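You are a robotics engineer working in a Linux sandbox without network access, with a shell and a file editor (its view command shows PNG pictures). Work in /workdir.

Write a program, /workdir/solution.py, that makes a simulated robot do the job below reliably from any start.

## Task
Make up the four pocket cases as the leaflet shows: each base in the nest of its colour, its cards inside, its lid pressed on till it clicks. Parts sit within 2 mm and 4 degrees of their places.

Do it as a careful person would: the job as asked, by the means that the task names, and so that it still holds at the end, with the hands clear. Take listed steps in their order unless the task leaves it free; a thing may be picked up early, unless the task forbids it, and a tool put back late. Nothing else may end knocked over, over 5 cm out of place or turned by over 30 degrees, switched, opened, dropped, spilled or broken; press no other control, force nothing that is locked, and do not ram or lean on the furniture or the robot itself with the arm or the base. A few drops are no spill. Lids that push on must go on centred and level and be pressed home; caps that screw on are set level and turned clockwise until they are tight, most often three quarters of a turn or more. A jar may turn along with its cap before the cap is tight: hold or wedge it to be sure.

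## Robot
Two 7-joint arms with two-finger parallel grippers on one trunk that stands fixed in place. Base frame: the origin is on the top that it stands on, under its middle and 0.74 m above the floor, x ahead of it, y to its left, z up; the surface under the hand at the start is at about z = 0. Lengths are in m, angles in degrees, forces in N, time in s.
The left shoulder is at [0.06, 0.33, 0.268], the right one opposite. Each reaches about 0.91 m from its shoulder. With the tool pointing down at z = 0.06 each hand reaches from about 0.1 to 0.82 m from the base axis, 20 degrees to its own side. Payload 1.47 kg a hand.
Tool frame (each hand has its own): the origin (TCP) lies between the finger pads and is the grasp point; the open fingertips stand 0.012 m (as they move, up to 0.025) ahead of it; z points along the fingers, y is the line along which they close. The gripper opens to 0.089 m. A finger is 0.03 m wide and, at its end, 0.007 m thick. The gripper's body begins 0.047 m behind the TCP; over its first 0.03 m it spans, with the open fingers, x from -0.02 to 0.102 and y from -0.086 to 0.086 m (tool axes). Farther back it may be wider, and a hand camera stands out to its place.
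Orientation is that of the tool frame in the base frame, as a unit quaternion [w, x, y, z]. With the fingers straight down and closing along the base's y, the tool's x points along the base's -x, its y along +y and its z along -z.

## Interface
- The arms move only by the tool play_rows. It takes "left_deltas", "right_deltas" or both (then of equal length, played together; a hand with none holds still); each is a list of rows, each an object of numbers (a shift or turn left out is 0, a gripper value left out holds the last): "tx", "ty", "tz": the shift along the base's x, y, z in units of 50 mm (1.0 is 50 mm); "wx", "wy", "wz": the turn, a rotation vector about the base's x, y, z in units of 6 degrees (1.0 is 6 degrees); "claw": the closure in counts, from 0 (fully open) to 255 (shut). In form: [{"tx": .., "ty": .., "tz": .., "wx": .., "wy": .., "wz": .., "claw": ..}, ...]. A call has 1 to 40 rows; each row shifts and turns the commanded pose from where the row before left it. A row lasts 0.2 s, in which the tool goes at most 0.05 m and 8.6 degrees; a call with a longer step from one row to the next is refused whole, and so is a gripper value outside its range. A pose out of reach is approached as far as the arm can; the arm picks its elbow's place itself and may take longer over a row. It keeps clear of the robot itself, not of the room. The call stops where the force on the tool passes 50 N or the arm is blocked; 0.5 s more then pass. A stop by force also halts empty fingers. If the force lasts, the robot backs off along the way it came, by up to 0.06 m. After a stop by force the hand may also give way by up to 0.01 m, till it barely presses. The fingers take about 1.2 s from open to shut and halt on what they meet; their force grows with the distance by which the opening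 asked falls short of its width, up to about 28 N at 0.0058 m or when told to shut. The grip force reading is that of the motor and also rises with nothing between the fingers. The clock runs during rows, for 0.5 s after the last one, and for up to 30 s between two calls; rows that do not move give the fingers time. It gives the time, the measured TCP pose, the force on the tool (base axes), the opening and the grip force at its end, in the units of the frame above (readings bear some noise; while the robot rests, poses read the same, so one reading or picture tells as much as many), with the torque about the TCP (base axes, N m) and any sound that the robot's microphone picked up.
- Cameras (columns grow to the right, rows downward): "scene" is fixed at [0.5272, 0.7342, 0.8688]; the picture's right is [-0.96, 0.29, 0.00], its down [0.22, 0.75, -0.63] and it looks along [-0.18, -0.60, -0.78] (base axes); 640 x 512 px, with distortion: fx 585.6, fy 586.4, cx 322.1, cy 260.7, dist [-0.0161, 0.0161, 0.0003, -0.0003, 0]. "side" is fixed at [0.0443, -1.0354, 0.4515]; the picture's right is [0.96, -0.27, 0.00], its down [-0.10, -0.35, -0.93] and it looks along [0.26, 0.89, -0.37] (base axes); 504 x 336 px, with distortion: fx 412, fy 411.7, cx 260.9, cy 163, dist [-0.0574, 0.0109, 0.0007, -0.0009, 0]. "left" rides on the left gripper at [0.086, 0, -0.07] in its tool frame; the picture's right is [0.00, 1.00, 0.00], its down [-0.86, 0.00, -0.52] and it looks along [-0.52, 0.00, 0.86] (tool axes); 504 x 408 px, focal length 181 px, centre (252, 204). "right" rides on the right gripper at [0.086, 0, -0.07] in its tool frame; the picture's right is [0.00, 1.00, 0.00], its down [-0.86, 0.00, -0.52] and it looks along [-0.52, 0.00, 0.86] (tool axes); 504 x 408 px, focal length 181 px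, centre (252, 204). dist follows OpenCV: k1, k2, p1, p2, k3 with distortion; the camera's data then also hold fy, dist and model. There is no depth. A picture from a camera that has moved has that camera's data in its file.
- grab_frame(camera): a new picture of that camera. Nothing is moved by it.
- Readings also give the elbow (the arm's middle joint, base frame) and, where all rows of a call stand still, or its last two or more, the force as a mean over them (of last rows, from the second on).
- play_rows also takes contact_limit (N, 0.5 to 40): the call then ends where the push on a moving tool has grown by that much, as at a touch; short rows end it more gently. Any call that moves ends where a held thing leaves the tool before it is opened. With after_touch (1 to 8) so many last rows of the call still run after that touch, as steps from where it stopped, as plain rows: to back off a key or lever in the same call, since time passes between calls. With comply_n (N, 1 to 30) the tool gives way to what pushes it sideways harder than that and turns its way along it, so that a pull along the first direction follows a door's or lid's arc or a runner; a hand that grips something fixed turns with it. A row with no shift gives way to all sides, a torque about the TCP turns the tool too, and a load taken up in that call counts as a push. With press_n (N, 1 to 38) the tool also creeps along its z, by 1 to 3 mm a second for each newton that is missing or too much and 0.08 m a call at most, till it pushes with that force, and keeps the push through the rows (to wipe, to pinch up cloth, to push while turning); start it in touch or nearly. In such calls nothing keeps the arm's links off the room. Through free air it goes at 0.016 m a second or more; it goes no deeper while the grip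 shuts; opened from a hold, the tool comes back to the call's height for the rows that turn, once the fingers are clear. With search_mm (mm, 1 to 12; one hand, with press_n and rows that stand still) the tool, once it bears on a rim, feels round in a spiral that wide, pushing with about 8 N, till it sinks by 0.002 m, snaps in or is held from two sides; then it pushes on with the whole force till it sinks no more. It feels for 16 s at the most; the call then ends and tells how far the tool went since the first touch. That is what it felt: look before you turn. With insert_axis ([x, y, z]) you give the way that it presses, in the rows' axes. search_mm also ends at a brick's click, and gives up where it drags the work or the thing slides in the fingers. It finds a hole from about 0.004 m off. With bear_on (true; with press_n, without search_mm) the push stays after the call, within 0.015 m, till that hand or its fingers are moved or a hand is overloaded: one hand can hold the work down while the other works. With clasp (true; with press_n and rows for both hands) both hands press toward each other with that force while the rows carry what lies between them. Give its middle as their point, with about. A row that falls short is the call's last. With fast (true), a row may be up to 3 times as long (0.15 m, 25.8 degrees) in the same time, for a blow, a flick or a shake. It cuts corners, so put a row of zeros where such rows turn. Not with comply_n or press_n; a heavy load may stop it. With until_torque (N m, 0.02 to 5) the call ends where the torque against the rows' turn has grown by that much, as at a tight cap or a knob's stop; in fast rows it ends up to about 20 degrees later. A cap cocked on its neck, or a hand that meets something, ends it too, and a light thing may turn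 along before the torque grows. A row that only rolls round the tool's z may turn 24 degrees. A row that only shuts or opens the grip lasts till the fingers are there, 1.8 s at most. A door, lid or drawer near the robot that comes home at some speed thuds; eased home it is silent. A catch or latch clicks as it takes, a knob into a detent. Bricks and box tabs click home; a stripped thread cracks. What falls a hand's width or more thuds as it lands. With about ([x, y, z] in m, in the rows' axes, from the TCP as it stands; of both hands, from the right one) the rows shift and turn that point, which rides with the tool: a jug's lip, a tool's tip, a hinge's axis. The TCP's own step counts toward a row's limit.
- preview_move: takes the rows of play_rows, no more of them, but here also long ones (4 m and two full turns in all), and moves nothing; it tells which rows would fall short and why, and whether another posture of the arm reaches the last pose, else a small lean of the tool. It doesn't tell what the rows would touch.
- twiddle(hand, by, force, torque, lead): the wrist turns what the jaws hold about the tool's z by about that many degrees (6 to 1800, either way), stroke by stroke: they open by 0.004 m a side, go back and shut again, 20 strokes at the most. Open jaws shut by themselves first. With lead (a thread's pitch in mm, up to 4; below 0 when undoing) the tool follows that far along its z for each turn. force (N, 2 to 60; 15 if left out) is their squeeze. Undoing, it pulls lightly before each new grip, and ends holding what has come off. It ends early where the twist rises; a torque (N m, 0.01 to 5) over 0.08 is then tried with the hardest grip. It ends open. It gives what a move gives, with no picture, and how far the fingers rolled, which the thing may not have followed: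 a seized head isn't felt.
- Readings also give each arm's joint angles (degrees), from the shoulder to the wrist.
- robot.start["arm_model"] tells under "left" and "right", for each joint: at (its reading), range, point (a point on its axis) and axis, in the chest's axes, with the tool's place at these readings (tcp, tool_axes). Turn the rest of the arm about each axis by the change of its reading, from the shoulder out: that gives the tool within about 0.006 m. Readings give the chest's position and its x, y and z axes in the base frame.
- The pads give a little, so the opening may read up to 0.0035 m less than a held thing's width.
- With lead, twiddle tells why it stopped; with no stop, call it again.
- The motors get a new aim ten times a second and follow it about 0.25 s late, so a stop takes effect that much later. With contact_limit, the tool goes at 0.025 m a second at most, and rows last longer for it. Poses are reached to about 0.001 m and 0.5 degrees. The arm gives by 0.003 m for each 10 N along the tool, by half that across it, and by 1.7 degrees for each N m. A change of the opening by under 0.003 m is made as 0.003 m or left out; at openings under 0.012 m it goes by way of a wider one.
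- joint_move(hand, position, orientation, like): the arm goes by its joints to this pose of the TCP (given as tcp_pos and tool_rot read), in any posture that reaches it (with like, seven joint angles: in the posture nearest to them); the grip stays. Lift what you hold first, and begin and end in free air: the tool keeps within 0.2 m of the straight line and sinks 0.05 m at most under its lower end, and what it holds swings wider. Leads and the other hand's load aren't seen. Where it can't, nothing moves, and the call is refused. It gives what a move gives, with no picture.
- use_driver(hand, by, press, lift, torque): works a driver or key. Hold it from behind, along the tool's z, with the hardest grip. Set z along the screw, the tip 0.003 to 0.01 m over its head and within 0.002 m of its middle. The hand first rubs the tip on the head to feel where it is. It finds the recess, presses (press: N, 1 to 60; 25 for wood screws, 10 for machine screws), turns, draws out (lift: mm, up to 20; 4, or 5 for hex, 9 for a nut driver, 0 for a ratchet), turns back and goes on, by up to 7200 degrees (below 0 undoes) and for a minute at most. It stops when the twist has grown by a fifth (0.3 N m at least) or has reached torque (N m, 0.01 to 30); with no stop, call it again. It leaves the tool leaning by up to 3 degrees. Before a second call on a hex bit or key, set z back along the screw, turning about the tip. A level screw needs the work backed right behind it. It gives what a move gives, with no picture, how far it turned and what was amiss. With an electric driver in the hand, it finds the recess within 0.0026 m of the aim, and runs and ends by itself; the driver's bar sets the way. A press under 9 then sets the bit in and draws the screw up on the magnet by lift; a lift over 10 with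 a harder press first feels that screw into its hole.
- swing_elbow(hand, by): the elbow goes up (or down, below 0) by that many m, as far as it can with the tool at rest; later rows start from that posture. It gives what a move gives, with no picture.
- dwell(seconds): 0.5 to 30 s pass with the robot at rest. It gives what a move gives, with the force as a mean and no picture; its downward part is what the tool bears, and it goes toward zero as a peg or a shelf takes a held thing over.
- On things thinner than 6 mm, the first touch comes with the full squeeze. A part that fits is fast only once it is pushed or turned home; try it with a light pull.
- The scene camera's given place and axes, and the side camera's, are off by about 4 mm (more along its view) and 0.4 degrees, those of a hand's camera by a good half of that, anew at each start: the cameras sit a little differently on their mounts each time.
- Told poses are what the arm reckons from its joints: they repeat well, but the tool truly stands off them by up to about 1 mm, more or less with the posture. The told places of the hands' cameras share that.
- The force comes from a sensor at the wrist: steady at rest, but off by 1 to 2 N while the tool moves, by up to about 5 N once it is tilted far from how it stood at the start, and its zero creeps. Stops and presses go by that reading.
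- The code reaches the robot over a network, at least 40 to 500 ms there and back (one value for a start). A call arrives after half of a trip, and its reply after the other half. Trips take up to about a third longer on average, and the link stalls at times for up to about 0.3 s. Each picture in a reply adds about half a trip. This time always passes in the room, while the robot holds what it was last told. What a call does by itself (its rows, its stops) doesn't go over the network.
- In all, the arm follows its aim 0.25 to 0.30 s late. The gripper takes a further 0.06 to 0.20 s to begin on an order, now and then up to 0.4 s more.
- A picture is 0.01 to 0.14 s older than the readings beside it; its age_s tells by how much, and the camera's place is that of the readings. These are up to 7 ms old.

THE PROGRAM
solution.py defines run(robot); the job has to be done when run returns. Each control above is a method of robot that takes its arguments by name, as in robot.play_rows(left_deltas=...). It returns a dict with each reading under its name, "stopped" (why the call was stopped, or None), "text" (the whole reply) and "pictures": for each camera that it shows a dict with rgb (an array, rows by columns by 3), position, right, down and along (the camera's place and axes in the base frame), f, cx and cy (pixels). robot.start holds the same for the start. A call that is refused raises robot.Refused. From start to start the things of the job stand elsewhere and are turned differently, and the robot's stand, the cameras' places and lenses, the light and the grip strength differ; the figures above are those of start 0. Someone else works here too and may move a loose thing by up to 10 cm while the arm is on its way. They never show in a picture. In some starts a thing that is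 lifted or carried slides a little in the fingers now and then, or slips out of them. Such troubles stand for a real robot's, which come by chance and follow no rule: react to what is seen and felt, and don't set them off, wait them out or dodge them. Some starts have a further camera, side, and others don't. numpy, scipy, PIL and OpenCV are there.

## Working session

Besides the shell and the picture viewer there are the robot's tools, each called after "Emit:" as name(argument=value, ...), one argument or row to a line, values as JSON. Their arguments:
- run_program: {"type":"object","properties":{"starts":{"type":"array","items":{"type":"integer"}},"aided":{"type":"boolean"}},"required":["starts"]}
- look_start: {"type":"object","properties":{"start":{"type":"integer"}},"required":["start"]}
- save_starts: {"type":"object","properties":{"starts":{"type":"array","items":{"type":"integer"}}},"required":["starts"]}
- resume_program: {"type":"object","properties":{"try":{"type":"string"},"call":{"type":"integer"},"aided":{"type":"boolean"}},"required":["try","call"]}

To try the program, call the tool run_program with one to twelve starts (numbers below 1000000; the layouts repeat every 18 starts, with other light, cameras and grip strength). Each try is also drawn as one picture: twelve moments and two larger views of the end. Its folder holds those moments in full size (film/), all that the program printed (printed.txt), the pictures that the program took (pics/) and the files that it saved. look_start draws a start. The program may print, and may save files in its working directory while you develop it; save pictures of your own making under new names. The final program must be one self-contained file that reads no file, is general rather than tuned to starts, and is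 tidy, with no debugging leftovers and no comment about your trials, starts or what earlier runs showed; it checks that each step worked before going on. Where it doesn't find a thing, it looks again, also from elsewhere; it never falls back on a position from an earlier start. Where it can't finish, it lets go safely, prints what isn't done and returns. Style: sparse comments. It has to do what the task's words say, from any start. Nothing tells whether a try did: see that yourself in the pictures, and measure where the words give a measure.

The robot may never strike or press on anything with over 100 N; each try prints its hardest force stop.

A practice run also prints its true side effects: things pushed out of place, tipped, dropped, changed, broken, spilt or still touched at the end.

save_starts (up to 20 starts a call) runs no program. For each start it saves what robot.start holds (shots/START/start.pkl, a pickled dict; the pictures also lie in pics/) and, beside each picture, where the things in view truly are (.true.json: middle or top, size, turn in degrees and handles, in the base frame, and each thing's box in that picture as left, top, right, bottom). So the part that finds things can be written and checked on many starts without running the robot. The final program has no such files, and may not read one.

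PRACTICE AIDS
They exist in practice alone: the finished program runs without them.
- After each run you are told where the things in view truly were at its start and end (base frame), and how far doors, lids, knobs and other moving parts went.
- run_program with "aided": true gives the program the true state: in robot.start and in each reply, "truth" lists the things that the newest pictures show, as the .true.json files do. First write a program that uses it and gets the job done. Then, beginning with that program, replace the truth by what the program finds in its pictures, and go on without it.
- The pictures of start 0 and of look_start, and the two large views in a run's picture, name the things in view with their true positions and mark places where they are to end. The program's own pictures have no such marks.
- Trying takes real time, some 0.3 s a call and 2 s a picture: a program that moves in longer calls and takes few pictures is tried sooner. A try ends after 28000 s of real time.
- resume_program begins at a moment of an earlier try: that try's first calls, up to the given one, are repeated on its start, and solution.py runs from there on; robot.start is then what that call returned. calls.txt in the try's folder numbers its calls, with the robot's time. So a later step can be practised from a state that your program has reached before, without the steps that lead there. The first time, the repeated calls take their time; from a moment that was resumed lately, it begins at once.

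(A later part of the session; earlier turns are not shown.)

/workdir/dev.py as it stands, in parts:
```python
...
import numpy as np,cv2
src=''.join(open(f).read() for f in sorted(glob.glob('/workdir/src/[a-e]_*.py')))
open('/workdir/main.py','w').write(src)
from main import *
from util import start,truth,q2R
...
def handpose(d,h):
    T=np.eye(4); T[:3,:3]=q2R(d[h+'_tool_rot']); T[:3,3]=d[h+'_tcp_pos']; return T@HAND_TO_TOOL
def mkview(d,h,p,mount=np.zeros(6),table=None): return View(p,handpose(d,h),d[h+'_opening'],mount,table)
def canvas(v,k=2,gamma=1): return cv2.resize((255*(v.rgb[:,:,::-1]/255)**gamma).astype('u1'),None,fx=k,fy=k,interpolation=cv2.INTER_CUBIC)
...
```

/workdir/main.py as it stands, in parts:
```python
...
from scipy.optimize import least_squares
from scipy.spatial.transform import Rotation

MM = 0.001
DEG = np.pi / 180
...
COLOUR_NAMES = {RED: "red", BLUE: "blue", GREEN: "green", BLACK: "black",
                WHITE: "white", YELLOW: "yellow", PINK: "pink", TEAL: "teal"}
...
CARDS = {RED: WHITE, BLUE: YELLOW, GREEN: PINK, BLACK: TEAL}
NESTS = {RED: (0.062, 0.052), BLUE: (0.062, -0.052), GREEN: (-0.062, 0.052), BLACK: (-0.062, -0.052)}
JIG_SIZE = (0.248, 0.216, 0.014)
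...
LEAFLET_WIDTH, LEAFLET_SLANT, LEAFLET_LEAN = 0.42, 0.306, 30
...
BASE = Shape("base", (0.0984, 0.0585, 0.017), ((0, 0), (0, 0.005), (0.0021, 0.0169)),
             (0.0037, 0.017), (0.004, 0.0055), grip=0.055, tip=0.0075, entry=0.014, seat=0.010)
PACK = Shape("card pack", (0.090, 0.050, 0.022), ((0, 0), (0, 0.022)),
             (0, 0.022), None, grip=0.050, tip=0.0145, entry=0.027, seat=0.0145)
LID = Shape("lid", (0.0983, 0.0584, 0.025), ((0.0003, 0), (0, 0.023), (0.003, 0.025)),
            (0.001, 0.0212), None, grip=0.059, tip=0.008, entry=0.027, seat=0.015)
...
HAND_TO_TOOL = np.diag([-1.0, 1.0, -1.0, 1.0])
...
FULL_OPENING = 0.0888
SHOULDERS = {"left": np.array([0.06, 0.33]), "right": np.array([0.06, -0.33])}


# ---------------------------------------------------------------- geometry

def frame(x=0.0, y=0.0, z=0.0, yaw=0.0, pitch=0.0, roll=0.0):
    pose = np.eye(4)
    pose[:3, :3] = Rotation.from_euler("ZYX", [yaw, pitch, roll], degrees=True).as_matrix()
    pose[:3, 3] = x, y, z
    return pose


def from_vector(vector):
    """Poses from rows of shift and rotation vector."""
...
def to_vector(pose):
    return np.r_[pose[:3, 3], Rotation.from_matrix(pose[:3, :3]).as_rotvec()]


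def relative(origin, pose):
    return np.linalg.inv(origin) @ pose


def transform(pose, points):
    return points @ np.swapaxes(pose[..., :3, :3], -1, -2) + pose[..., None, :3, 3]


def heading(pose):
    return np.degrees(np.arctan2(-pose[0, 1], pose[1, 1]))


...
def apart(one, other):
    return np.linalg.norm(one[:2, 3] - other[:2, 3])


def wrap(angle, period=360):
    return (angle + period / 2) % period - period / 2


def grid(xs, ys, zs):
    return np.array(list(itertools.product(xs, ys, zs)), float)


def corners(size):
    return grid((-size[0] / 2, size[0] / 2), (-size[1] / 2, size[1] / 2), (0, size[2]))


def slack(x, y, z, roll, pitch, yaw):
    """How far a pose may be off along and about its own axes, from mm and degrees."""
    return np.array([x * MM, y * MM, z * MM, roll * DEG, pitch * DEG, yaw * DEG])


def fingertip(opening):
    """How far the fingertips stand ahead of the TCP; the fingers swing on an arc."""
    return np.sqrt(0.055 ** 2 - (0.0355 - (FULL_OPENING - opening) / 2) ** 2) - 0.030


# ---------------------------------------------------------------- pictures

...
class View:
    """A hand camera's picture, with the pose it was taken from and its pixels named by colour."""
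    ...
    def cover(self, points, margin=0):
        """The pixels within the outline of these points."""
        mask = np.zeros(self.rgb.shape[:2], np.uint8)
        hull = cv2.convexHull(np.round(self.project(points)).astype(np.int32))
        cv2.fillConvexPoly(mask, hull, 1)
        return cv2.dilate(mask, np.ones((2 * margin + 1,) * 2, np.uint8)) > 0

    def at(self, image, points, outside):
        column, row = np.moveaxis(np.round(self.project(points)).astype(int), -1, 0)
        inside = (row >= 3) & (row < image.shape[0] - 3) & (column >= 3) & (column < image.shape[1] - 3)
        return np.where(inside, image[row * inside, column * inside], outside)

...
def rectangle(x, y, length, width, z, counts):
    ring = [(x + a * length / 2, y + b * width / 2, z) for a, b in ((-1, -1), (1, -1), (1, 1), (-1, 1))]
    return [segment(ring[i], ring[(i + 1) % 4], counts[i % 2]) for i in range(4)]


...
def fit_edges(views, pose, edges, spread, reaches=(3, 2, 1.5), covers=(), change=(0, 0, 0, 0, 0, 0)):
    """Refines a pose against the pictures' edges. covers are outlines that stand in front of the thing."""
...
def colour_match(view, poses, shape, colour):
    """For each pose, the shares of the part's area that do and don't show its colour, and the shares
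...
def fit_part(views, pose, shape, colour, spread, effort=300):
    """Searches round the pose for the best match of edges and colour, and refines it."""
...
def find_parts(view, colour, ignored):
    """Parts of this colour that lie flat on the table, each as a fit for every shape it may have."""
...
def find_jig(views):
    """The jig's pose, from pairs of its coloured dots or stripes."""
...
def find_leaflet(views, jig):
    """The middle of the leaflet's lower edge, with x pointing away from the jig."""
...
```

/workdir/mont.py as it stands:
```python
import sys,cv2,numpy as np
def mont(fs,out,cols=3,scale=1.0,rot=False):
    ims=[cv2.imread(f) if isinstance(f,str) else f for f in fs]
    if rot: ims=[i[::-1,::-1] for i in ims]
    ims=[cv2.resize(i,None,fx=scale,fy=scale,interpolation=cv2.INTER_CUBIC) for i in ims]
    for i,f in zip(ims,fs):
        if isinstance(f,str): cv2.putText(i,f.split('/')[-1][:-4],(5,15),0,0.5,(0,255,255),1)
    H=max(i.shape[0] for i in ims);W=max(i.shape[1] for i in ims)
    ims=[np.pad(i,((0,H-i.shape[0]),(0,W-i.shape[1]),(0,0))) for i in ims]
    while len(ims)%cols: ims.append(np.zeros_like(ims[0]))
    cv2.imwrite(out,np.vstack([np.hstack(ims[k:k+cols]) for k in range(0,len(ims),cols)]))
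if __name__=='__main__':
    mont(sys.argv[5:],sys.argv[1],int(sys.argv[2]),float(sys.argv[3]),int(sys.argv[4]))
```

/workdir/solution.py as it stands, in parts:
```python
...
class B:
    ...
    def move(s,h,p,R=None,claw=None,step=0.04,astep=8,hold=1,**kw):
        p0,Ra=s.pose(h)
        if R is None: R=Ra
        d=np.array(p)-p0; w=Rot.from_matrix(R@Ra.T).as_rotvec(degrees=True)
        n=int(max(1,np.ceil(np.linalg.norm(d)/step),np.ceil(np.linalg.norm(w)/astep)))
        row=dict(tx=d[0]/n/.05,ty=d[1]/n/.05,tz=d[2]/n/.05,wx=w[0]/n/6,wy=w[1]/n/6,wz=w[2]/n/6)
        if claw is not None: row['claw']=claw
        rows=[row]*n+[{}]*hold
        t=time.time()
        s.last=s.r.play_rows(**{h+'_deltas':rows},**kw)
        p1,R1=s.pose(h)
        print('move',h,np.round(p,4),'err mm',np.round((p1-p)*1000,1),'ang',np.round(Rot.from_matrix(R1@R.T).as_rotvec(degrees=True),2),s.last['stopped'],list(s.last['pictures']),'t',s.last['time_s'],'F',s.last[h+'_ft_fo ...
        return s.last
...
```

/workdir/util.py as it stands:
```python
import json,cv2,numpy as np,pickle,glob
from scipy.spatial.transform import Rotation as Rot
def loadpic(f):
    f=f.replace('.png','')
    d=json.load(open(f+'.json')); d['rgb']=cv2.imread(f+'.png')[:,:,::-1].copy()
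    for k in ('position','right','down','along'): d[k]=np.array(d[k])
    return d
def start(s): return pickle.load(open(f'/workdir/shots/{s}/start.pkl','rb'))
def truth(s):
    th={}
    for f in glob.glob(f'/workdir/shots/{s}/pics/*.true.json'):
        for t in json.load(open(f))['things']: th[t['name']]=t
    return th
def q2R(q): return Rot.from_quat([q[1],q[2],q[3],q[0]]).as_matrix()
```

View /workdir/a.png

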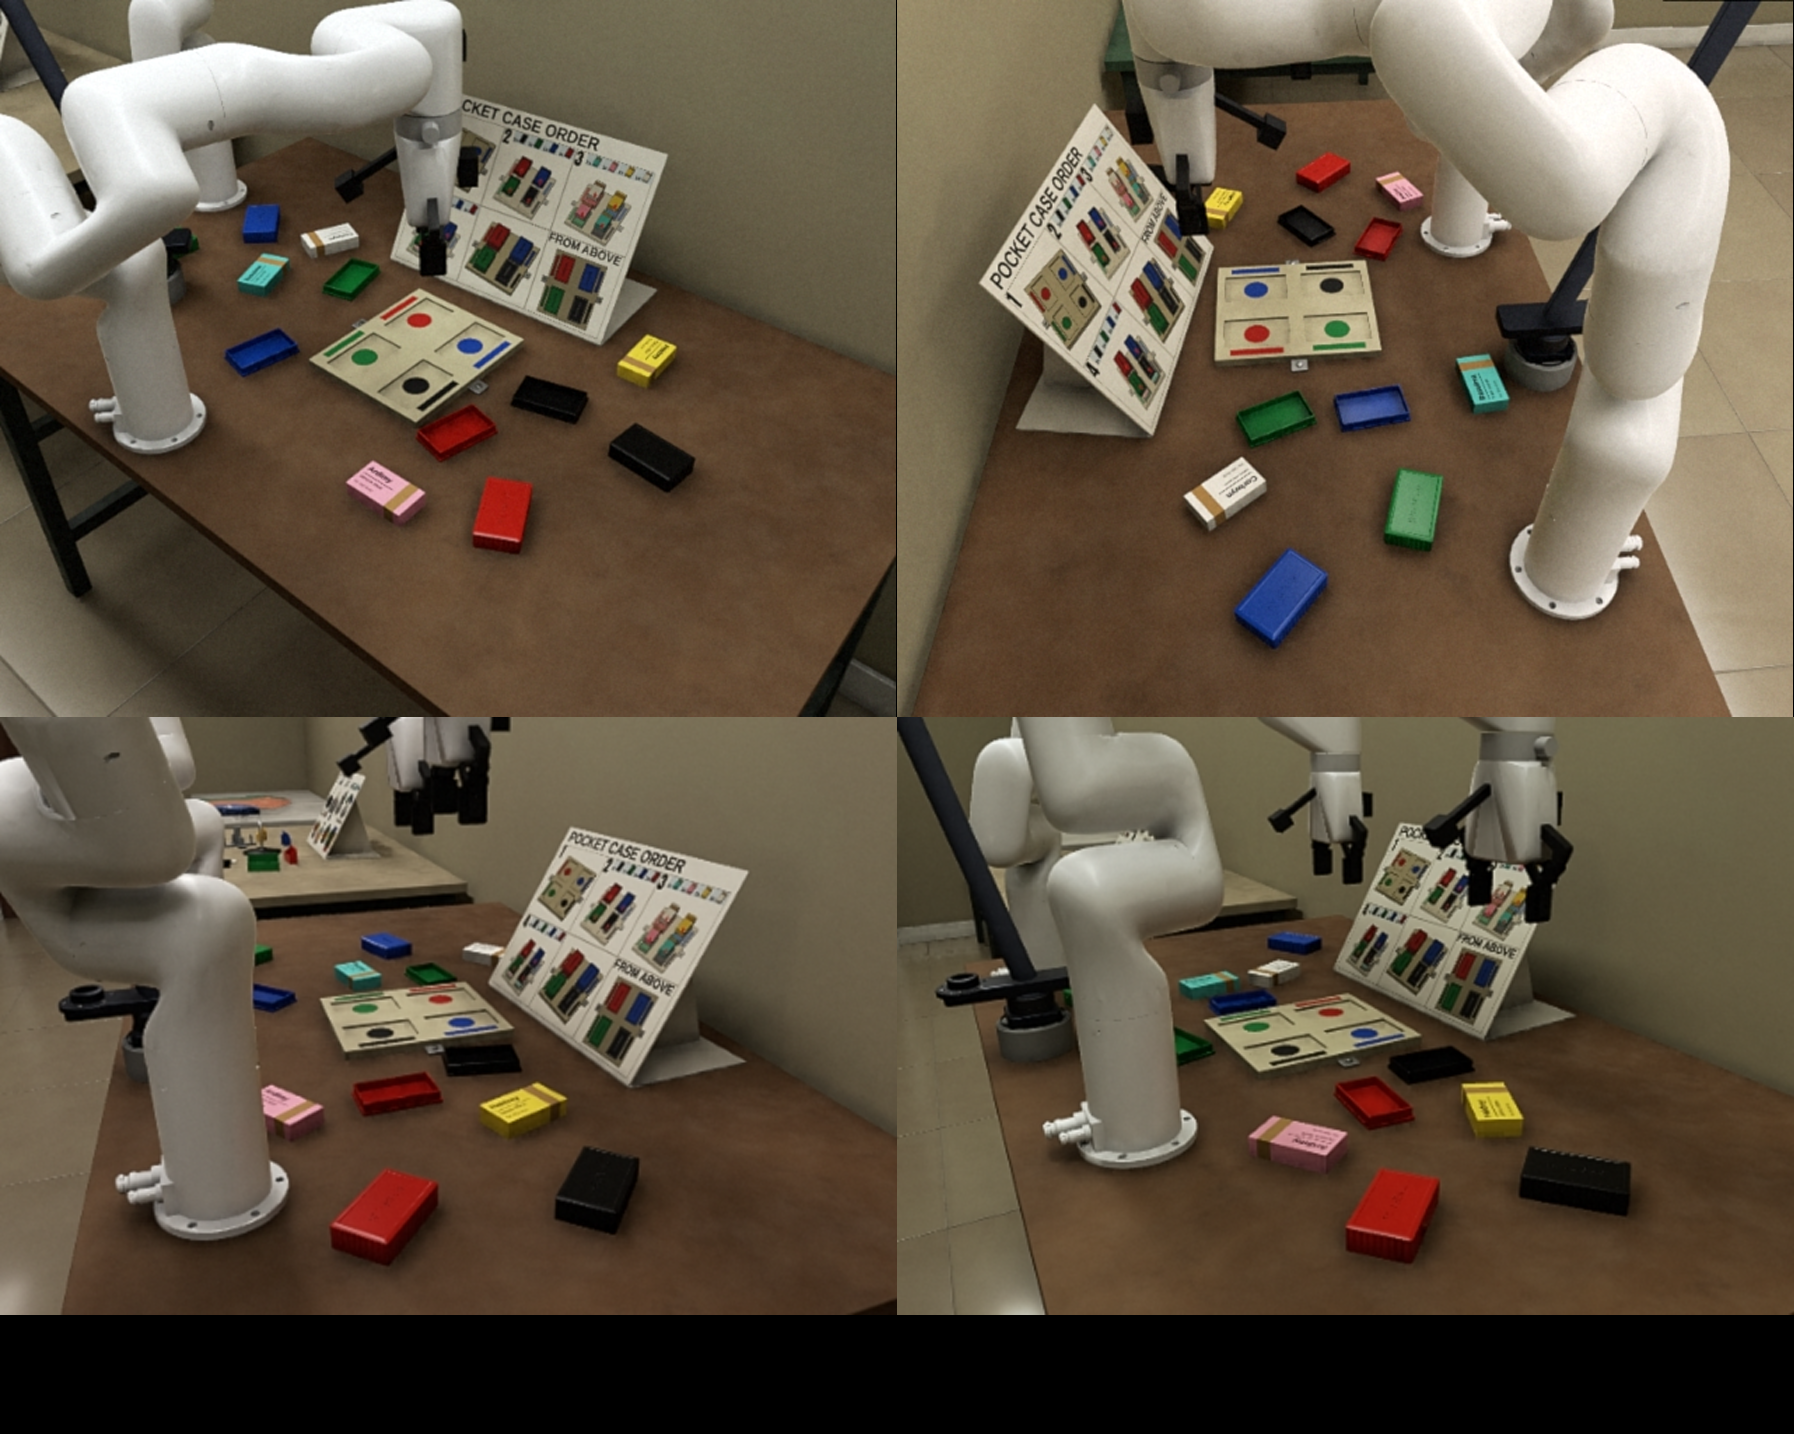

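```bash
cd /workdir; cat > src/c_arm.py <<'E'

# ---------------------------------------------------------------- arms

class Trouble(Exception):
    """A step didn't work, and may be tried again."""


Box = namedtuple("Box", "pose size radius", defaults=(0,))
Load = namedtuple("Load", "shape colour pose")

ROBOT_BOXES = [Box(frame(*shoulder), (0, 0, height), radius) for shoulder in SHOULDERS.values()
               for height, radius in ((0.33, 0.048), (0.012, 0.064))]
ROBOT_BOXES += [Box(frame(), (0, 0, 0.05), 0.048), Box(frame(-0.03), (0.17, 0.05, 0.12), 0.008),
                Box(frame(-0.1), (0.16, 0, 0.6), 0.025)]


def clearance(points, boxes):
    """The least gap between the points and the boxes, which reach down to the table and have round corners."""
    least = np.full(points.shape[:-2], np.inf)
    for pose, size, radius in boxes:
        local = transform(np.linalg.inv(pose), points)
        beyond = np.abs(local[..., :2]) - np.array(size[:2]) / 2
        beside = np.linalg.norm(np.maximum(beyond, 0), axis=-1) + np.minimum(beyond.max(axis=-1), 0) - radius
        least = np.minimum(least, np.maximum(beside, local[..., 2] - size[2]).min(axis=-1))
    return least


def hand_points(opening):
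    """Points on the surface of fingers, gripper, camera and wrist."""
    inner, tip = opening / 2, -fingertip(opening)
    fingers = [grid(np.linspace(-0.015, 0.015, 4), (-inner - out, inner + out), [tip + up])
               for out, up in ((0, 0), (0.007, 0), (0.011, 0.015), (0.017, 0.035), (0.034, 0.05))]
    turns = np.linspace(0, 2 * np.pi, 10, endpoint=False)
    wrist = [np.c_[0.05 * np.cos(turns), 0.05 * np.sin(turns), np.full(10, z)] for z in (0.15, 0.2, 0.25)]
    body = [grid((-0.03, 0.03), np.linspace(-0.07, 0.07, 5), (0.047, 0.1)),
            grid((-0.015, 0.015), (-0.086, 0.086), (0.047, 0.075)),
            grid((-0.07, -0.105), (-0.02, 0.02), (0.055, 0.095)), grid([0.062], (-0.02, 0.02), (0.07, 0.12))]
    return np.vstack(fingers + wrist + body)


def part_points(shape):
    outline = np.vstack(rectangle(0, 0, *shape.size[:2], 0, (5, 3)))[:, :3]
    return np.vstack([outline, corners(shape.size)])


def raised(pose, height):
    return frame(z=height) @ pose


def steps_between(poses):
    """The shifts and turns that lead from each pose to the next, in the base's axes."""
    turns = Rotation.from_matrix(poses[1:, :3, :3] @ np.swapaxes(poses[:-1, :3, :3], 1, 2))
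    return np.diff(poses[:, :3, 3], axis=0), turns.as_rotvec(degrees=True)


def effort(shifts, turns, stride=STRIDE):
    """How many rows each step needs."""
    return np.maximum(np.linalg.norm(shifts, axis=1) / stride, np.linalg.norm(turns, axis=1) / TURN_STRIDE)


def as_row(shift, turn):
    return dict(zip(("tx", "ty", "tz", "wx", "wy", "wz"), np.r_[shift / 0.05, turn / 6].tolist()))


def claw(opening):
    return int(np.clip(round(255 * (1 - opening / FULL_OPENING)), 0, 255))


class Arm:
    """One arm with its gripper and camera. A stance gives a pose as seen from the shoulder: the wrist's
    bearing and distance, the TCP's height, and the hand's twist from that bearing, pitch and roll."""

    def __init__(self, robot, side):
        self.robot, self.side, self.shoulder = robot, side, SHOULDERS[side]
        self.outward = np.sign(self.shoulder[1])
        self.mount, self.table, self.jig, self.sightings = np.zeros(6), None, None, []
        self.load = None
        self.read(robot.start)
        self.aim = self.pose

    def read(self, reply):
        self.pose = frame(*reply[f"{self.side}_tcp_pos"])
        self.pose[:3, :3] = Rotation.from_quat(np.roll(reply[f"{self.side}_tool_rot"], -1)).as_matrix()
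        self.pose = self.pose @ HAND_TO_TOOL
        self.opening = reply[f"{self.side}_opening"]
        self.joints = reply[f"{self.side}_joint angles"]

    def view(self, reply=None):
        reply = reply or self.robot.grab_frame(camera=self.side)
        view = View(reply["pictures"][self.side], self.pose, self.opening, self.mount, self.table)
        self.table = view.table
        return view

    def stance(self, pose):
        wrist = pose[:2, 3] + WRIST * pose[:2, 2] - self.shoulder
        bearing = np.degrees(np.arctan2(wrist[1], wrist[0]))
        yaw, pitch, roll = Rotation.from_matrix(pose[:3, :3]).as_euler("ZYX", degrees=True)
        twist = (yaw - bearing) % 360
        if pose is self.aim:
            by_joint = 180 + self.outward * self.joints[6]
            twist = by_joint + wrap(twist - by_joint)
        return np.array([bearing, np.linalg.norm(wrist), pose[2, 3], twist, pitch, roll])

    def poses(self, stances):
        bearing, distance, z, twist, pitch, roll = np.array(stances, float).T
        poses = np.tile(np.eye(4), (len(z), 1, 1))
        poses[:, :3, :3] = Rotation.from_euler("ZYX", np.c_[bearing + twist, pitch, roll], degrees=True).as_matrix()
        wrists = self.shoulder + distance[:, None] * np.c_[np.cos(bearing * DEG), np.sin(bearing * DEG)]
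        poses[:, :3, 3] = np.c_[wrists - WRIST * poses[:, :2, 2], z]
        return poses

    def strain(self, pose):
        """How awkward the pose is for this arm; infinite if it is plainly out of reach."""
        bearing, distance, z, twist = self.stance(pose)[:4]
        reach = np.hypot(distance, z + WRIST * pose[2, 2] - SHOULDER_HEIGHT)
        if reach > 0.69 or distance < 0.15 or abs(twist - 180) > 166 or abs(bearing) > 135:
            return np.inf
        return (max(reach - 0.58, 0) * 25 + max(0.2 - distance, 0) * 40 + max(abs(twist - 180) - 145, 0) / 8)

    def points(self, opening=None, load=None):
        points, load = hand_points(self.opening if opening is None else opening), load or self.load
        return np.vstack([points, transform(load.pose, part_points(load.shape))]) if load else points

    def sweep(self, start, end):
        """Poses from one stance to another, a row apart."""
        rough = self.poses(np.linspace(start, end, 13))
        count = int(np.ceil(12 * effort(*steps_between(rough)).max() * 1.02))
        return self.poses(np.linspace(start, end, max(count, 1) + 1)[1:])

    def route(self, start, goal, points, boxes):
        """A clear way between two poses that goes round the shoulder, as low and direct as may be."""
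        first, last = self.stance(start), self.stance(goal)
        tall = [box for box in boxes if box.size[2] > 0.06]
        margin = min(0.012, clearance(transform(np.array([start, goal]), points), tall).min() - 0.002)
        boxes = [box if box.size[2] > 0.06 else box._replace(pose=raised(box.pose, 0.011 - margin)) for box in boxes]
        for level, distance in itertools.product((0, 0.07, 0.085, 0.1, 0.14, 0.22, 0.33), (None, 0.3, 0.22, 0.42)):
            keys = np.array([first, first, last, last])
            keys[:, 2] = np.maximum(keys[:, 2], level)
            keys[1:3, 1] = distance or keys[1:3, 1]
            keys = [first, *keys, last]
            legs = [self.sweep(a, b) if np.any(a != b) else np.zeros((0, 4, 4)) for a, b in zip(keys, keys[1:])]
            across = np.concatenate([self.poses(keys[1:2]), *legs[1:-1]])
            if clearance(transform(across, points), boxes).min() >= margin:
                return np.concatenate([*legs[:-1], legs[-1], [goal]])
        return None

    def allows(self, *paths):
        """Whether the robot says that the arm can follow these paths from where it is."""
        keys = [path[np.unique(np.linspace(0, len(path) - 1, 36 // len(paths)).round().astype(int))] for path in paths]
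        rows = [as_row(*step) for step in zip(*steps_between(np.concatenate([[self.aim], *keys])))]
        try:
            text = self.robot.preview_move(**{f"{self.side}_deltas": rows})["text"]
        except self.robot.Refused:
            return False
        if "fall short" in text: say("  preview:", text[:230])  #D
        return "fall short" not in text

    def play(self, rows, **options):
        try:
            reply = self.robot.play_rows(**{f"{self.side}_deltas": rows}, **options)
        except self.robot.Refused as refusal:
            raise Trouble(f"the {self.side} arm refused a move: {refusal}")
        self.read(reply)
        if reply.get("stopped") or reply.get("heard"): say("   ", self.side, str(reply.get("stopped"))[:110], reply.get("heard"), self.pose[:3, 3], reply[self.side + "_ft_force"])  #D
        return reply

    def rows_along(self, path, stride=STRIDE):
        shifts, turns = steps_between(np.concatenate([[self.aim], path]))
        counts = np.ceil(effort(shifts, turns, stride) - 1e-4).astype(int)
        return [as_row(shift / count, turn / count) for shift, turn, count in zip(shifts, turns, counts)
                for _ in range(count)]

    def follow(self, path, opening=None, stride=STRIDE):
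        rows = self.rows_along(path, stride) + [{}]
        if opening is not None and abs(opening - self.opening) > 0.002:
            rows[0]["claw"] = claw(opening)
        for first in range(0, len(rows), 40):
            stopped = self.play(rows[first:first + 40]).get("stopped")
            if stopped:
                break
        miss = to_vector(relative(path[-1], self.pose))
        if stopped or np.linalg.norm(miss[:3]) > 0.004 or np.linalg.norm(miss[3:]) > 2 * DEG:
            self.aim = self.pose
            raise Trouble(f"the {self.side} arm didn't get there: {stopped or 'it fell short'}")
        self.aim = path[-1] @ from_vector(0.3 * miss)

    def move(self, pose, opening=None, stride=STRIDE):
        self.follow(pose[None], opening, stride)

    def travel(self, goal, boxes, opening=None):
        path = self.route(self.aim, goal, self.points(max(self.opening, opening or 0)), boxes)
        if path is None:
            raise Trouble(f"there is no clear way for the {self.side} arm")
        self.follow(path, opening)

    def lower(self, z, force, stride):
        """Goes straight down to z or till it meets that force. Tells whether it did, and what was heard."""
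        goal = raised(self.aim, z - self.aim[2, 3])
        stride = max(stride, (self.aim[2, 3] - z) / 38)
        reply = self.play(self.rows_along([goal], stride) + [{}], contact_limit=force)
        touched = bool(reply.get("stopped"))
        self.aim = raised(goal, self.pose[2, 3] - z) if touched else goal
        return touched, str(reply.get("heard") or "")

    def set_opening(self, opening):
        self.play([{"claw": claw(opening)}])

    def holds(self, shape):
        return abs(self.opening - shape.grip) < 0.004
E
cat > src/d_bench.py <<'E'

# ---------------------------------------------------------------- what lies where

class Thing:
    """A loose part, as the pictures so far have shown it."""

    def __init__(self, colour):
        self.colour, self.weight, self.lid_evidence = colour, 0, 0
        self.fits, self.seen_in = None, None

    def update(self, fits, weight, view):
        if LID in fits:
            self.lid_evidence += weight ** 2 * (fits[LID].score - fits[BASE].score)
        if weight > 0.5 * self.weight:
            self.fits, self.weight, self.seen_in = fits, weight, view

    @property
    def shape(self):
        return PACK if PACK in self.fits else LID if self.lid_evidence > 0 else BASE

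    @property
    def pose(self):
        return self.fits[self.shape].pose


def box_corners(box):
    return transform(box.pose, corners(np.add(box.size, (2 * box.radius, 2 * box.radius, 0))))


class Bench:
    """The jig with its cases, the leaflet, and the loose parts."""

    def __init__(self, jig, leaflet):
        self.jig = jig
        self.cases = {colour: [] for colour in NESTS}
        self.places = {colour: frame(*NESTS[colour]) for colour in NESTS}
        self.things = []
        self.leaflet = [Box(leaflet @ frame(pitch=LEAFLET_LEAN) @ frame(0.03), (0.06, LEAFLET_WIDTH, LEAFLET_SLANT)),
                        Box(leaflet @ frame(0.125), (0.15, LEAFLET_WIDTH, 0.07))]
        self.wall = Box(jig @ frame(relative(jig, leaflet)[0, 3] + 0.23 + 0.25), (0.5, 3, 1))
        self.table_marks = [*SHOULDERS.values(), leaflet[:2, 3]]
        spots = grid(np.arange(-0.06, 0.85, 0.03), np.arange(-0.9, 0.91, 0.03), [0.015])
        self.ground = spots[self.may_hold(spots) & (clearance(spots[:, None], self.fixed()) > 0.02)]
        self.unseen = np.ones(len(self.ground), bool)

    def may_hold(self, points):
        """Whether a loose part can lie there: before the wall, and within an arm's reach."""
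        reach = np.min([np.linalg.norm(points[:, :2] - shoulder, axis=1) for shoulder in SHOULDERS.values()], axis=0)
        return (reach < 0.8) & (points[:, 0] > -0.08) & (clearance(points[:, None], [self.wall]) > 0)

    def case_boxes(self):
        return [Box(raised(self.jig @ self.places[colour], case[-1].seat), LID.size[:2] + case[-1].size[2:])
                for colour, case in self.cases.items() if case]

    def tall(self):
        return ROBOT_BOXES + [self.wall] + [box._replace(radius=0.008) for box in self.leaflet]

    def fixed(self):
        return self.tall() + self.case_boxes() + [Box(self.jig, JIG_SIZE), Box(self.jig, (0.026, 0.27, 0.008))]

    def in_the_way(self):
        """What a travelling hand keeps clear of: a loose part may have come to lie anywhere."""
        return self.tall() + self.case_boxes() + [Box(frame(), (4, 4, LID.size[2]))]

    def around(self, thing=None):
        others = [Box(other.pose, PACK.size if other.shape is PACK else LID.size)
                  for other in self.things if other is not thing]
        return self.fixed() + others

    def wanted(self, colour):
        """The shapes of this colour that are still to be put in."""
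        if colour in NESTS:
            return [shape for shape in (BASE, LID) if shape not in self.cases[colour]]
        return [PACK for case in NESTS if CARDS[case] == colour and PACK not in self.cases[case]]

    def best(self, colour):
        things = sorted((thing for thing in self.things if thing.colour == colour), key=lambda thing: -thing.weight)
        return things[:len(self.wanted(colour))]

    def find(self, shape, colour):
        things = sorted(self.best(colour), key=lambda thing: thing.lid_evidence)
        if len(things) == len(self.wanted(colour)):
            return things[-1 if shape is LID else 0]
        return next((thing for thing in things if thing.shape is shape), None)

    def all_found(self):
        return all(len(self.best(colour)) == len(self.wanted(colour)) for colour in COLOUR_NAMES)

    def on_table(self, points):
        """Whether each set of points lies between places that are known to be table."""
        hull = ConvexHull(self.table_marks).equations
        return np.all(points[..., :2] @ hull[:, :2].T + hull[:, 2] < 0.02, axis=(-1, -2))

    def observe(self, view, covers):
        """Takes in what the view shows of the loose parts. covers are outlines of what else is in view."""
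        boxes = ROBOT_BOXES + self.leaflet + self.case_boxes() + [Box(self.jig, JIG_SIZE)]
        ignored = np.any([view.cover(points) for points in [*map(box_corners, boxes), *covers]], axis=0)
        hidden = ignored | view.blocked

        def visible(pose):
            return np.mean(~view.at(hidden, transform(pose, part_points(PACK) + (0, 0, 0.01)), True), axis=-1)

        def distance(points):
            return np.linalg.norm(points - view.camera[:3, 3], axis=-1)

        for colour in filter(self.wanted, COLOUR_NAMES):
            unmatched = [thing for thing in self.things if thing.colour == colour]
            for fits in find_parts(view, colour, ignored):
                pose, _, support, _ = max(fits.values(), key=lambda fit: fit.score)
                place = pose[None, :3, 3]
                if not self.may_hold(place)[0] or clearance(place, self.fixed()) < 0.012 or support < 0.25:
                    continue
                thing = min(unmatched, key=lambda thing: apart(thing.pose, pose), default=None)
                if thing is None or apart(thing.pose, pose) > 0.04:
                    thing = Thing(colour)
                    self.things.append(thing)
                else:
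                    unmatched.remove(thing)
                thing.update(fits, support * visible(pose) ** 2 / distance(place[0]), view)
                if thing.seen_in is view and thing.weight > 1.5:
                    self.table_marks.append(pose[:2, 3])
            for thing in unmatched:
                if visible(thing.pose) > 0.6 and distance(thing.pose[:3, 3]) < 0.45 and (
                        distance(thing.pose[:3, 3]) < 0.25
                        or colour_match(view, thing.pose[None], thing.shape, colour)[0][0] < 0.2):
                    self.things.remove(thing)
        self.things = [thing for thing in self.things if thing in self.best(thing.colour) or thing.seen_in is view]
        spots = from_vector(np.c_[self.ground * (1, 1, 0), np.zeros((len(self.ground), 3))])
        self.unseen &= (visible(spots) < 0.9) | (distance(self.ground) > 0.55)
E
cat > src/e_job.py <<'E'

# ---------------------------------------------------------------- the job

Plan = namedtuple("Plan", "arm thing grip opening turn")
Grip = namedtuple("Grip", "cost pose held opening")


def grips(shape):
    """Ways to take a part, plainest first: the hand's pose on it, and its pose in the shut hand."""
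    found = []
    for flip, shift, lean, twist, gap in itertools.product(
            (0, 180), (0, -11, 11, -22, 22, -33, 33), (0, -15, 15, 30, 45), (0, -10, 10, -20, 20), (8, 5, 3)):
        tip = max(shape.tip if lean == 0 else 0.0075, 0.003 + 0.015 * abs(np.sin(lean * DEG)))
        pose, square = (frame(shift * MM, 0, tip, yaw, lean) @ frame(z=fingertip(shape.grip))
                        for yaw in (flip + twist, flip))
        opening = shape.size[1] / np.cos(twist * DEG) + 0.03 * abs(np.tan(twist * DEG)) + 2 * gap * MM
        cost = (shift / 11) ** 2 + abs(lean) / 5 + abs(twist) / 2 + (8 - gap) / 2
        plain = lean == twist == 0 and abs(shift) < 12
        found.append(Grip(cost + (0 if plain else PLAIN_COST), pose, np.linalg.inv(square), opening))
    return sorted(found, key=lambda grip: grip.cost)


PLAIN_COST = 100
GRIPS = {shape: grips(shape) for shape in (BASE, PACK, LID)}


class Job:
    def __init__(self, robot):
        self.robot = robot
        self.arms = [Arm(robot, side) for side in SHOULDERS]
        self.bench = None
        self.active = None

    # ------------------------------------------------------------ getting about

    def park(self, arm):
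        twist = np.clip(arm.stance(arm.aim)[3], 30, 330)
        rests = arm.poses([(arm.outward * bearing, distance, 0.25, twist, 0, 0)
                           for bearing in (78, 55, 35, 15, -5) for distance in (0.3, 0.24)])
        gaps = clearance(transform(rests, arm.points()), self.bench.tall())
        arm.travel(rests[np.argmax(np.minimum(gaps, 0.04))], self.bench.in_the_way())

    def use(self, arm):
        """Gives the arm the bench to itself."""
        if arm is not self.active:
            self.park(self.other(arm))
            self.active = arm

    def other(self, arm):
        return self.arms[1 - self.arms.index(arm)]

    def go(self, arm, pose, opening=None):
        """Travels there if the arm can, and tells whether it did."""
        self.use(arm)
        path = arm.route(arm.aim, pose, arm.points(), self.bench.in_the_way())
        if path is None or not arm.allows(path):
            return False
        arm.follow(path, opening)
        return True

    # ------------------------------------------------------------ looking

    def look(self, arm, view=None):
        view = view or arm.view()
        other = self.other(arm)
        covers = [transform(other.pose, other.points())]
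        if arm.load:
            covers.append(transform(view.hand @ arm.load.pose, corners(arm.load.shape.size)))
        self.bench.observe(view, covers)
        return view

    def find_bench(self):
        views = [arm.view(self.robot.start) for arm in self.arms]
        lookouts = [(arm, twist) for twist in (120, 240, 60, 300) for arm in self.arms]
        while True:
            jig = find_jig(views)
            leaflet = None if jig is None else find_leaflet(views, jig)
            if leaflet is not None:
                break
            if not lookouts:
                raise Trouble("the jig and the leaflet weren't found")
            arm, twist = lookouts.pop(0)
            arm.travel(arm.poses([(-15 * arm.outward, 0.25, 0.36, twist, 0, 0)])[0], ROBOT_BOXES)
            views.append(arm.view())
        self.bench = Bench(jig, leaflet)
        for arm, view in zip(self.arms, views):
            arm.jig = jig
            self.look(arm, view)

    def calibrate(self, arm):
        """Looks at the jig from several sides, to learn how the camera sits on the hand."""
        way = self.bench.jig[:2, 3] - arm.shoulder
        bearing, distance = np.degrees(np.arctan2(way[1], way[0])), min(np.linalg.norm(way), 0.58)
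        twists = [65, 180, 295, 240, 120]
        if arm.stance(arm.aim)[3] > 180:
            twists = [360 - twist for twist in twists]
        for twist in twists:
            pose = arm.poses([(bearing, distance, 0.16, twist, 0, 0)])[0] @ frame(-0.015)
            if len(arm.sightings) < 3 and self.go(arm, pose, FULL_OPENING):
                view = arm.view()
                fit = fit_edges([view], arm.jig, jig_edges, slack(5, 5, 5, 1, 1, 1), (4, 3, 2, 1.5))
                if fit.support > 0.4:
                    arm.sightings.append((view.told, relative(view.camera, fit.pose), fit.information))
                    arm.jig, arm.mount = calibrate(arm.sightings, arm.jig, arm.mount)
                    view.camera = view.told @ from_vector(arm.mount)
                say("calib", arm.side, round(fit.support, 2), brief(arm.jig), (arm.mount / slack(1, 1, 1, 1, 1, 1)).round(1))  #D
                self.look(arm, view)
        if len(arm.sightings) < 2:
            raise Trouble(f"the {arm.side} camera couldn't get a view of the jig")

    def search(self, found, centre):
        """Looks over the table, from the centre outward, until found() or nothing is left to see."""
        bench = self.bench
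        stances = [(bearing, distance, 0.24, twist, 0, 0) for bearing in range(-100, 101, 25)
                   for distance in (0.28, 0.42, 0.55) for twist in range(45, 316, 45)]
        lookouts = []
        for arm in self.arms:
            poses = arm.poses(stances)
            poses = poses[(clearance(transform(poses, arm.points()), bench.tall()) > 0.03)
                          & (poses[:, 1, 3] * arm.outward > -0.1)]
            x, y, _ = np.moveaxis(transform(np.linalg.inv(poses), bench.ground), -1, 0)
            in_view = (x > -0.12) & (x < 0.22) & (np.abs(y) < 0.26 + 0.4 * x) & ((x < 0.07) | (np.abs(y) > 0.2))
            lookouts += zip(itertools.repeat(arm), poses, in_view)
        likely = np.exp(-np.linalg.norm(bench.ground[:, :2] - centre, axis=1) / 0.2)

        def worth(index):
            arm, pose, in_view = lookouts[index]
            trip = np.abs(arm.stance(pose) - arm.stance(arm.aim)) @ (1 / 150, 2, 0, 1 / 200, 0, 0)
            return np.sum(likely[in_view & bench.unseen]) / (1.5 + trip + (arm is not self.active))

        for _ in range(24):
            if found() or not lookouts:
                break
            best = max(range(len(lookouts)), key=worth)
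            if worth(best) == 0:
                break
            arm, pose, in_view = lookouts.pop(best)
            if self.go(arm, pose):
                self.look(arm)
                likely[in_view] *= 0.3
                say("lookout", arm.side, arm.stance(pose)[:4].round(2), len(bench.things))  #D

    def locate(self, shape, colour):
        bench = self.bench
        for afresh in (False, True):
            if bench.find(shape, colour) is None:
                bench.unseen |= afresh
                self.search(lambda: bench.find(shape, colour), self.active.pose[:2, 3])
        if bench.find(shape, colour) is None:
            raise Trouble("it wasn't found")
        return bench.find(shape, colour)

    # ------------------------------------------------------------ planning

    def seat(self, arm, shape, case, turn):
        return arm.jig @ self.bench.places[case] @ frame(z=shape.seat, yaw=turn)

    def hover(self, shape, seated):
        """The hand's pose over its seated one, from which the part clears what is in the nest."""
        below = PACK.seat + PACK.size[2] if shape is LID else shape.entry
        return raised(seated, below + 0.012 - shape.seat)

    def takes(self, pose, shape, boxes, plain):
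        """The arms and grips with which a part at this pose can be taken, each with its cost."""
        near = [box for box in boxes if clearance(pose[None, :3, 3] * (1, 1, 0), [box]) < 0.3]
        tall = [box for box in near if box.size[2] > 0.06]
        for grip in GRIPS[shape]:
            if (grip.cost < PLAIN_COST) != plain:
                continue
            hand = pose @ grip.pose
            points = transform(hand, hand_points(grip.opening))
            if clearance(points, near) > 0.002 and clearance(points, tall) > 0.006:
                for arm in self.arms:
                    if arm.strain(hand) < np.inf:
                        yield grip.cost + arm.strain(hand), arm, grip

    def direct_ways(self, pose, shape, case, boxes):
        """The ways to bring a part from this pose straight to its seat, each with its cost."""
        for cost, arm, grip in self.takes(pose, shape, boxes, True):
            for turn in (0,) if shape is PACK else (0, 180):
                seated = self.seat(arm, shape, case, turn) @ grip.pose
                gap = clearance(transform(seated, hand_points(shape.grip + 0.012)), self.bench.tall())
                if arm.strain(seated) < np.inf and gap > 0.008:
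                    swing = abs(arm.stance(seated)[3] - arm.stance(pose @ grip.pose)[3])
                    yield cost + arm.strain(seated) + swing / 150, arm, grip, turn

    def free_spots(self, arm, load, near, case, boxes):
        """Hand poses that set the load down on clear table from where it can go straight to its seat."""
        shape = load.shape
        spots = self.bench.ground[clearance(self.bench.ground[:, None] * (1, 1, 0), boxes) > 0.05]
        vectors = grid(range(len(spots)), [0], np.arange(0, 360, 30) * DEG)
        vectors = np.c_[spots[vectors[:, 0].astype(int), :2], np.zeros((len(vectors), 3)), vectors[:, 2]]
        poses = from_vector(vectors)
        turns = np.abs(wrap(vectors[:, 5] / DEG - heading(near)))
        outline, fingers = part_points(shape), hand_points(min(shape.grip + 0.03, FULL_OPENING))
        for pose in poses[np.argsort(np.linalg.norm(vectors[:, :2] - near[:2, 3], axis=1) + turns / 1500)]:
            hand = pose @ np.linalg.inv(load.pose)
            points = np.vstack([transform(pose, outline), transform(hand, fingers)])
            if (arm.strain(hand) < 2 and self.bench.on_table(points[:len(outline)]) and clearance(points, boxes) > 0.015
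                    and (case is None or any(way[0] < 2.5 for way in self.direct_ways(pose, shape, case, boxes)))):
                yield hand

    def plan(self, thing, shape, case):
        """How to take the part next: for its seat if that can be done, or else to set it down elsewhere."""
        pose, boxes = thing.fits[shape].pose, self.bench.around(thing)

        def ranked(ways):
            def cost(way):
                arm, hand = way[1], pose @ way[2].pose
                trip = abs(arm.stance(hand)[3] - arm.stance(arm.aim)[3]) / 150
                is_there = arm is self.active and self.is_over(arm, hand)
                return way[0] + trip + (arm is not self.active) - 2 * is_there
            return sorted(ways, key=cost)

        for _, arm, grip, turn in ranked(self.direct_ways(pose, shape, case, boxes))[:10]:
            seated = self.seat(arm, shape, case, turn) @ grip.pose
            if self.works(arm, Load(shape, thing.colour, grip.held), pose @ grip.pose, grip.opening, seated):
                return Plan(arm, thing, grip, grip.opening, turn)
        ways = ranked([*self.takes(pose, shape, boxes, True), *self.takes(pose, shape, boxes, False)])
        refused = []
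        for _, arm, grip in ways:
            hand, load = pose @ grip.pose, Load(shape, thing.colour, grip.held)
            if any(arm is tried and np.allclose(hand, was) for tried, was in refused) or len(refused) > 30:
                continue
            if self.works(arm, load, hand, grip.opening):
                for spot in itertools.islice(self.free_spots(arm, load, pose, case, boxes), 2):
                    if self.works(arm, load, hand, grip.opening, spot):
                        return Plan(arm, thing, grip, grip.opening, None)
            refused.append((arm, hand))
        raise Trouble("neither hand can take it")

    def works(self, arm, load, hand, opening, end=None):
        """Whether the arm can go and take the load with its hand at that pose, and carry it to the end pose."""
        self.use(arm)
        boxes = self.bench.in_the_way()
        paths = [arm.route(arm.aim, raised(hand, LOOK_HEIGHT), arm.points(opening), boxes), hand[None]]
        if end is not None:
            paths += [arm.route(hand, raised(end, 0.03), arm.points(load.shape.grip, load), boxes), end[None]]
        return all(path is not None for path in paths) and arm.allows(*paths)

    @staticmethod
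    def is_over(arm, hand):
        offset = to_vector(relative(raised(hand, LOOK_HEIGHT), arm.aim))
        return np.linalg.norm(offset[:3]) < 0.02 and np.linalg.norm(offset[3:]) < 12 * DEG

    # ------------------------------------------------------------ handling

    def approach(self, shape, colour, case):
        """Brings a hand over the part, until a look from there agrees with the plan."""
        view = None
        for _ in range(7):
            thing = self.locate(shape, colour)
            plan = self.plan(thing, shape, case)
            hand = thing.fits[shape].pose @ plan.grip.pose
            say("plan", plan.arm.side, brief(thing.fits[shape].pose), "grip", brief(plan.grip.pose), round(plan.opening, 3), "turn", plan.turn, "ev %.2f w %.1f" % (thing.lid_evidence, thing.weight), plan.arm.stance(hand)[[0, 1, 3]].round(2))  #D
            if thing.seen_in is view and self.is_over(plan.arm, hand):
                return plan, hand
            plan.arm.travel(raised(hand, LOOK_HEIGHT), self.bench.in_the_way(), plan.opening)
            view = self.look(plan.arm)
        raise Trouble("it couldn't be approached")

    def take(self, shape, colour, case):
        (arm, thing, grip, opening, turn), hand = self.approach(shape, colour, case)
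        arm.move(raised(hand, shape.size[2] + 0.004 - transform(hand, hand_points(opening))[:, 2].min()), opening)
        if abs(arm.opening - opening) > 0.003:
            arm.set_opening(opening)
        touched, _ = arm.lower(hand[2, 3], 4, 0.004)
        if touched and arm.pose[2, 3] > hand[2, 3] + 0.002:
            raise Trouble("the fingers met something on the way down")
        arm.set_opening(0)
        say("  shut", round(arm.opening, 4), arm.joints)  #D
        if shape is not PACK and len(self.bench.wanted(colour)) == 2 and arm.opening > LID.grip - 0.002:
            thing.lid_evidence = 1000
        if not arm.holds(shape) or thing.lid_evidence == 1000 and shape is BASE:
            raise Trouble("the fingers didn't shut on it")
        view = arm.view()
        expected = view.hand @ grip.held
        expected = frame(*expected[:2, 3], 0, heading(expected))
        fit = fit_part([view], expected, shape, colour, slack(2, 0.5, 0.3, 0.1, 0.1, 0.5))
        arm.load = Load(shape, colour, relative(view.hand, fit.pose))
        say("  in hand", brief(relative(grip.held, arm.load.pose), 1000), "sup %.2f sc %.2f" % (fit.support, fit.score))  #D
        self.bench.things.remove(thing)
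        return arm, turn

    def release(self, arm):
        """Opens the fingers a little and draws the hand straight up."""
        arm.set_opening(min(arm.opening + 0.012, FULL_OPENING))
        arm.load = None
        arm.move(raised(arm.aim, LOOK_HEIGHT))

    def set_down(self, arm, case):
        """Puts the load on clear table."""
        load = arm.load
        for _ in range(4):
            spots = self.free_spots(arm, load, arm.pose @ load.pose, case, self.bench.around())
            spot = next((spot for spot in itertools.islice(spots, 8) if self.go(arm, raised(spot, 0.04))), None)
            if spot is None:
                case = None
                continue
            self.look(arm)
            if clearance(transform(spot, arm.points(load.shape.grip + 0.012)), self.bench.around()) < 0.004:
                continue
            arm.lower(spot[2, 3] - 0.003, 3, 0.003)
            if arm.pose[2, 3] < spot[2, 3] + 0.008:
                self.release(arm)
                self.look(arm)
                return
            arm.move(raised(spot, 0.04))
        raise Trouble("there is no clear place to put it down")

    def line_up(self, arm, case, turn):
        """The hand's pose that seats the load, from one picture of both the load and the jig."""
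        shape, colour, held = arm.load
        view = arm.view()
        covers = [transform(view.hand @ held, corners(shape.size)), *map(box_corners, self.bench.case_boxes())]
        jig = fit_edges([view], arm.jig, jig_edges, slack(1.5, 1.5, 0.7, 0.15, 0.15, 0.3), (3, 2, 1.5), covers)
        fit = fit_part([view], view.hand @ held, shape, colour, slack(3, 0.3, 2, 0.2, 3, 0.3))
        say("  hover jig", brief(relative(arm.jig, jig.pose), 1000), "sup %.2f" % jig.support, "part", brief(relative(view.hand @ held, fit.pose), 1000), "sup %.2f sc %.2f" % (fit.support, fit.score))  #D
        seat = frame(*jig.pose[:2, 3], 0, heading(jig.pose)) @ relative(arm.jig, self.seat(arm, shape, case, turn))
        return seat @ np.linalg.inv(held)

    def put_in(self, arm, case, turn):
        shape, colour, held = arm.load
        seated = self.seat(arm, shape, case, turn) @ np.linalg.inv(held)
        arm.travel(self.hover(shape, seated), self.bench.in_the_way()[:-1] + [Box(frame(), (4, 4, 0.025))])
        if not arm.holds(shape):
            raise Trouble("it slipped out of the fingers")
        seated = self.line_up(arm, case, turn)
        arm.move(raised(self.hover(shape, seated), -0.008))
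        say("  above", brief(relative(seated, arm.pose), 1000))  #D
        arm.lower(seated[2, 3] - 0.003, 3.5, 0.002)
        say("  down", brief(relative(seated, arm.pose), 1000))  #D
        if arm.pose[2, 3] > seated[2, 3] + (0.004 if shape is LID else 0.002):
            raise Trouble("it didn't go in")
        if shape is LID:
            _, heard = arm.lower(arm.aim[2, 3] - 0.008, 15, 0.001)
            say("  pressed", brief(relative(seated, arm.pose), 1000), heard)  #D
        self.release(arm)
        self.bench.cases[case].append(shape)
        self.look(arm)

    def recover(self, arm):
        if arm.load and arm.holds(arm.load.shape):
            self.set_down(arm, None)
            return
        arm.load = None
        if arm.aim[2, 3] < 0.06:
            arm.set_opening(min(arm.opening + 0.012, FULL_OPENING))
            arm.move(raised(arm.aim, LOOK_HEIGHT))
        self.look(arm)

    def add(self, shape, case):
        colour = CARDS[case] if shape is PACK else case
        for _ in range(7):
            say("==", shape.name, COLOUR_NAMES[case])  #D
            try:
                arm, turn = self.take(shape, colour, case)
                if turn is None:
                    self.set_down(arm, case)
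                else:
                    self.put_in(arm, case, turn)
                    return
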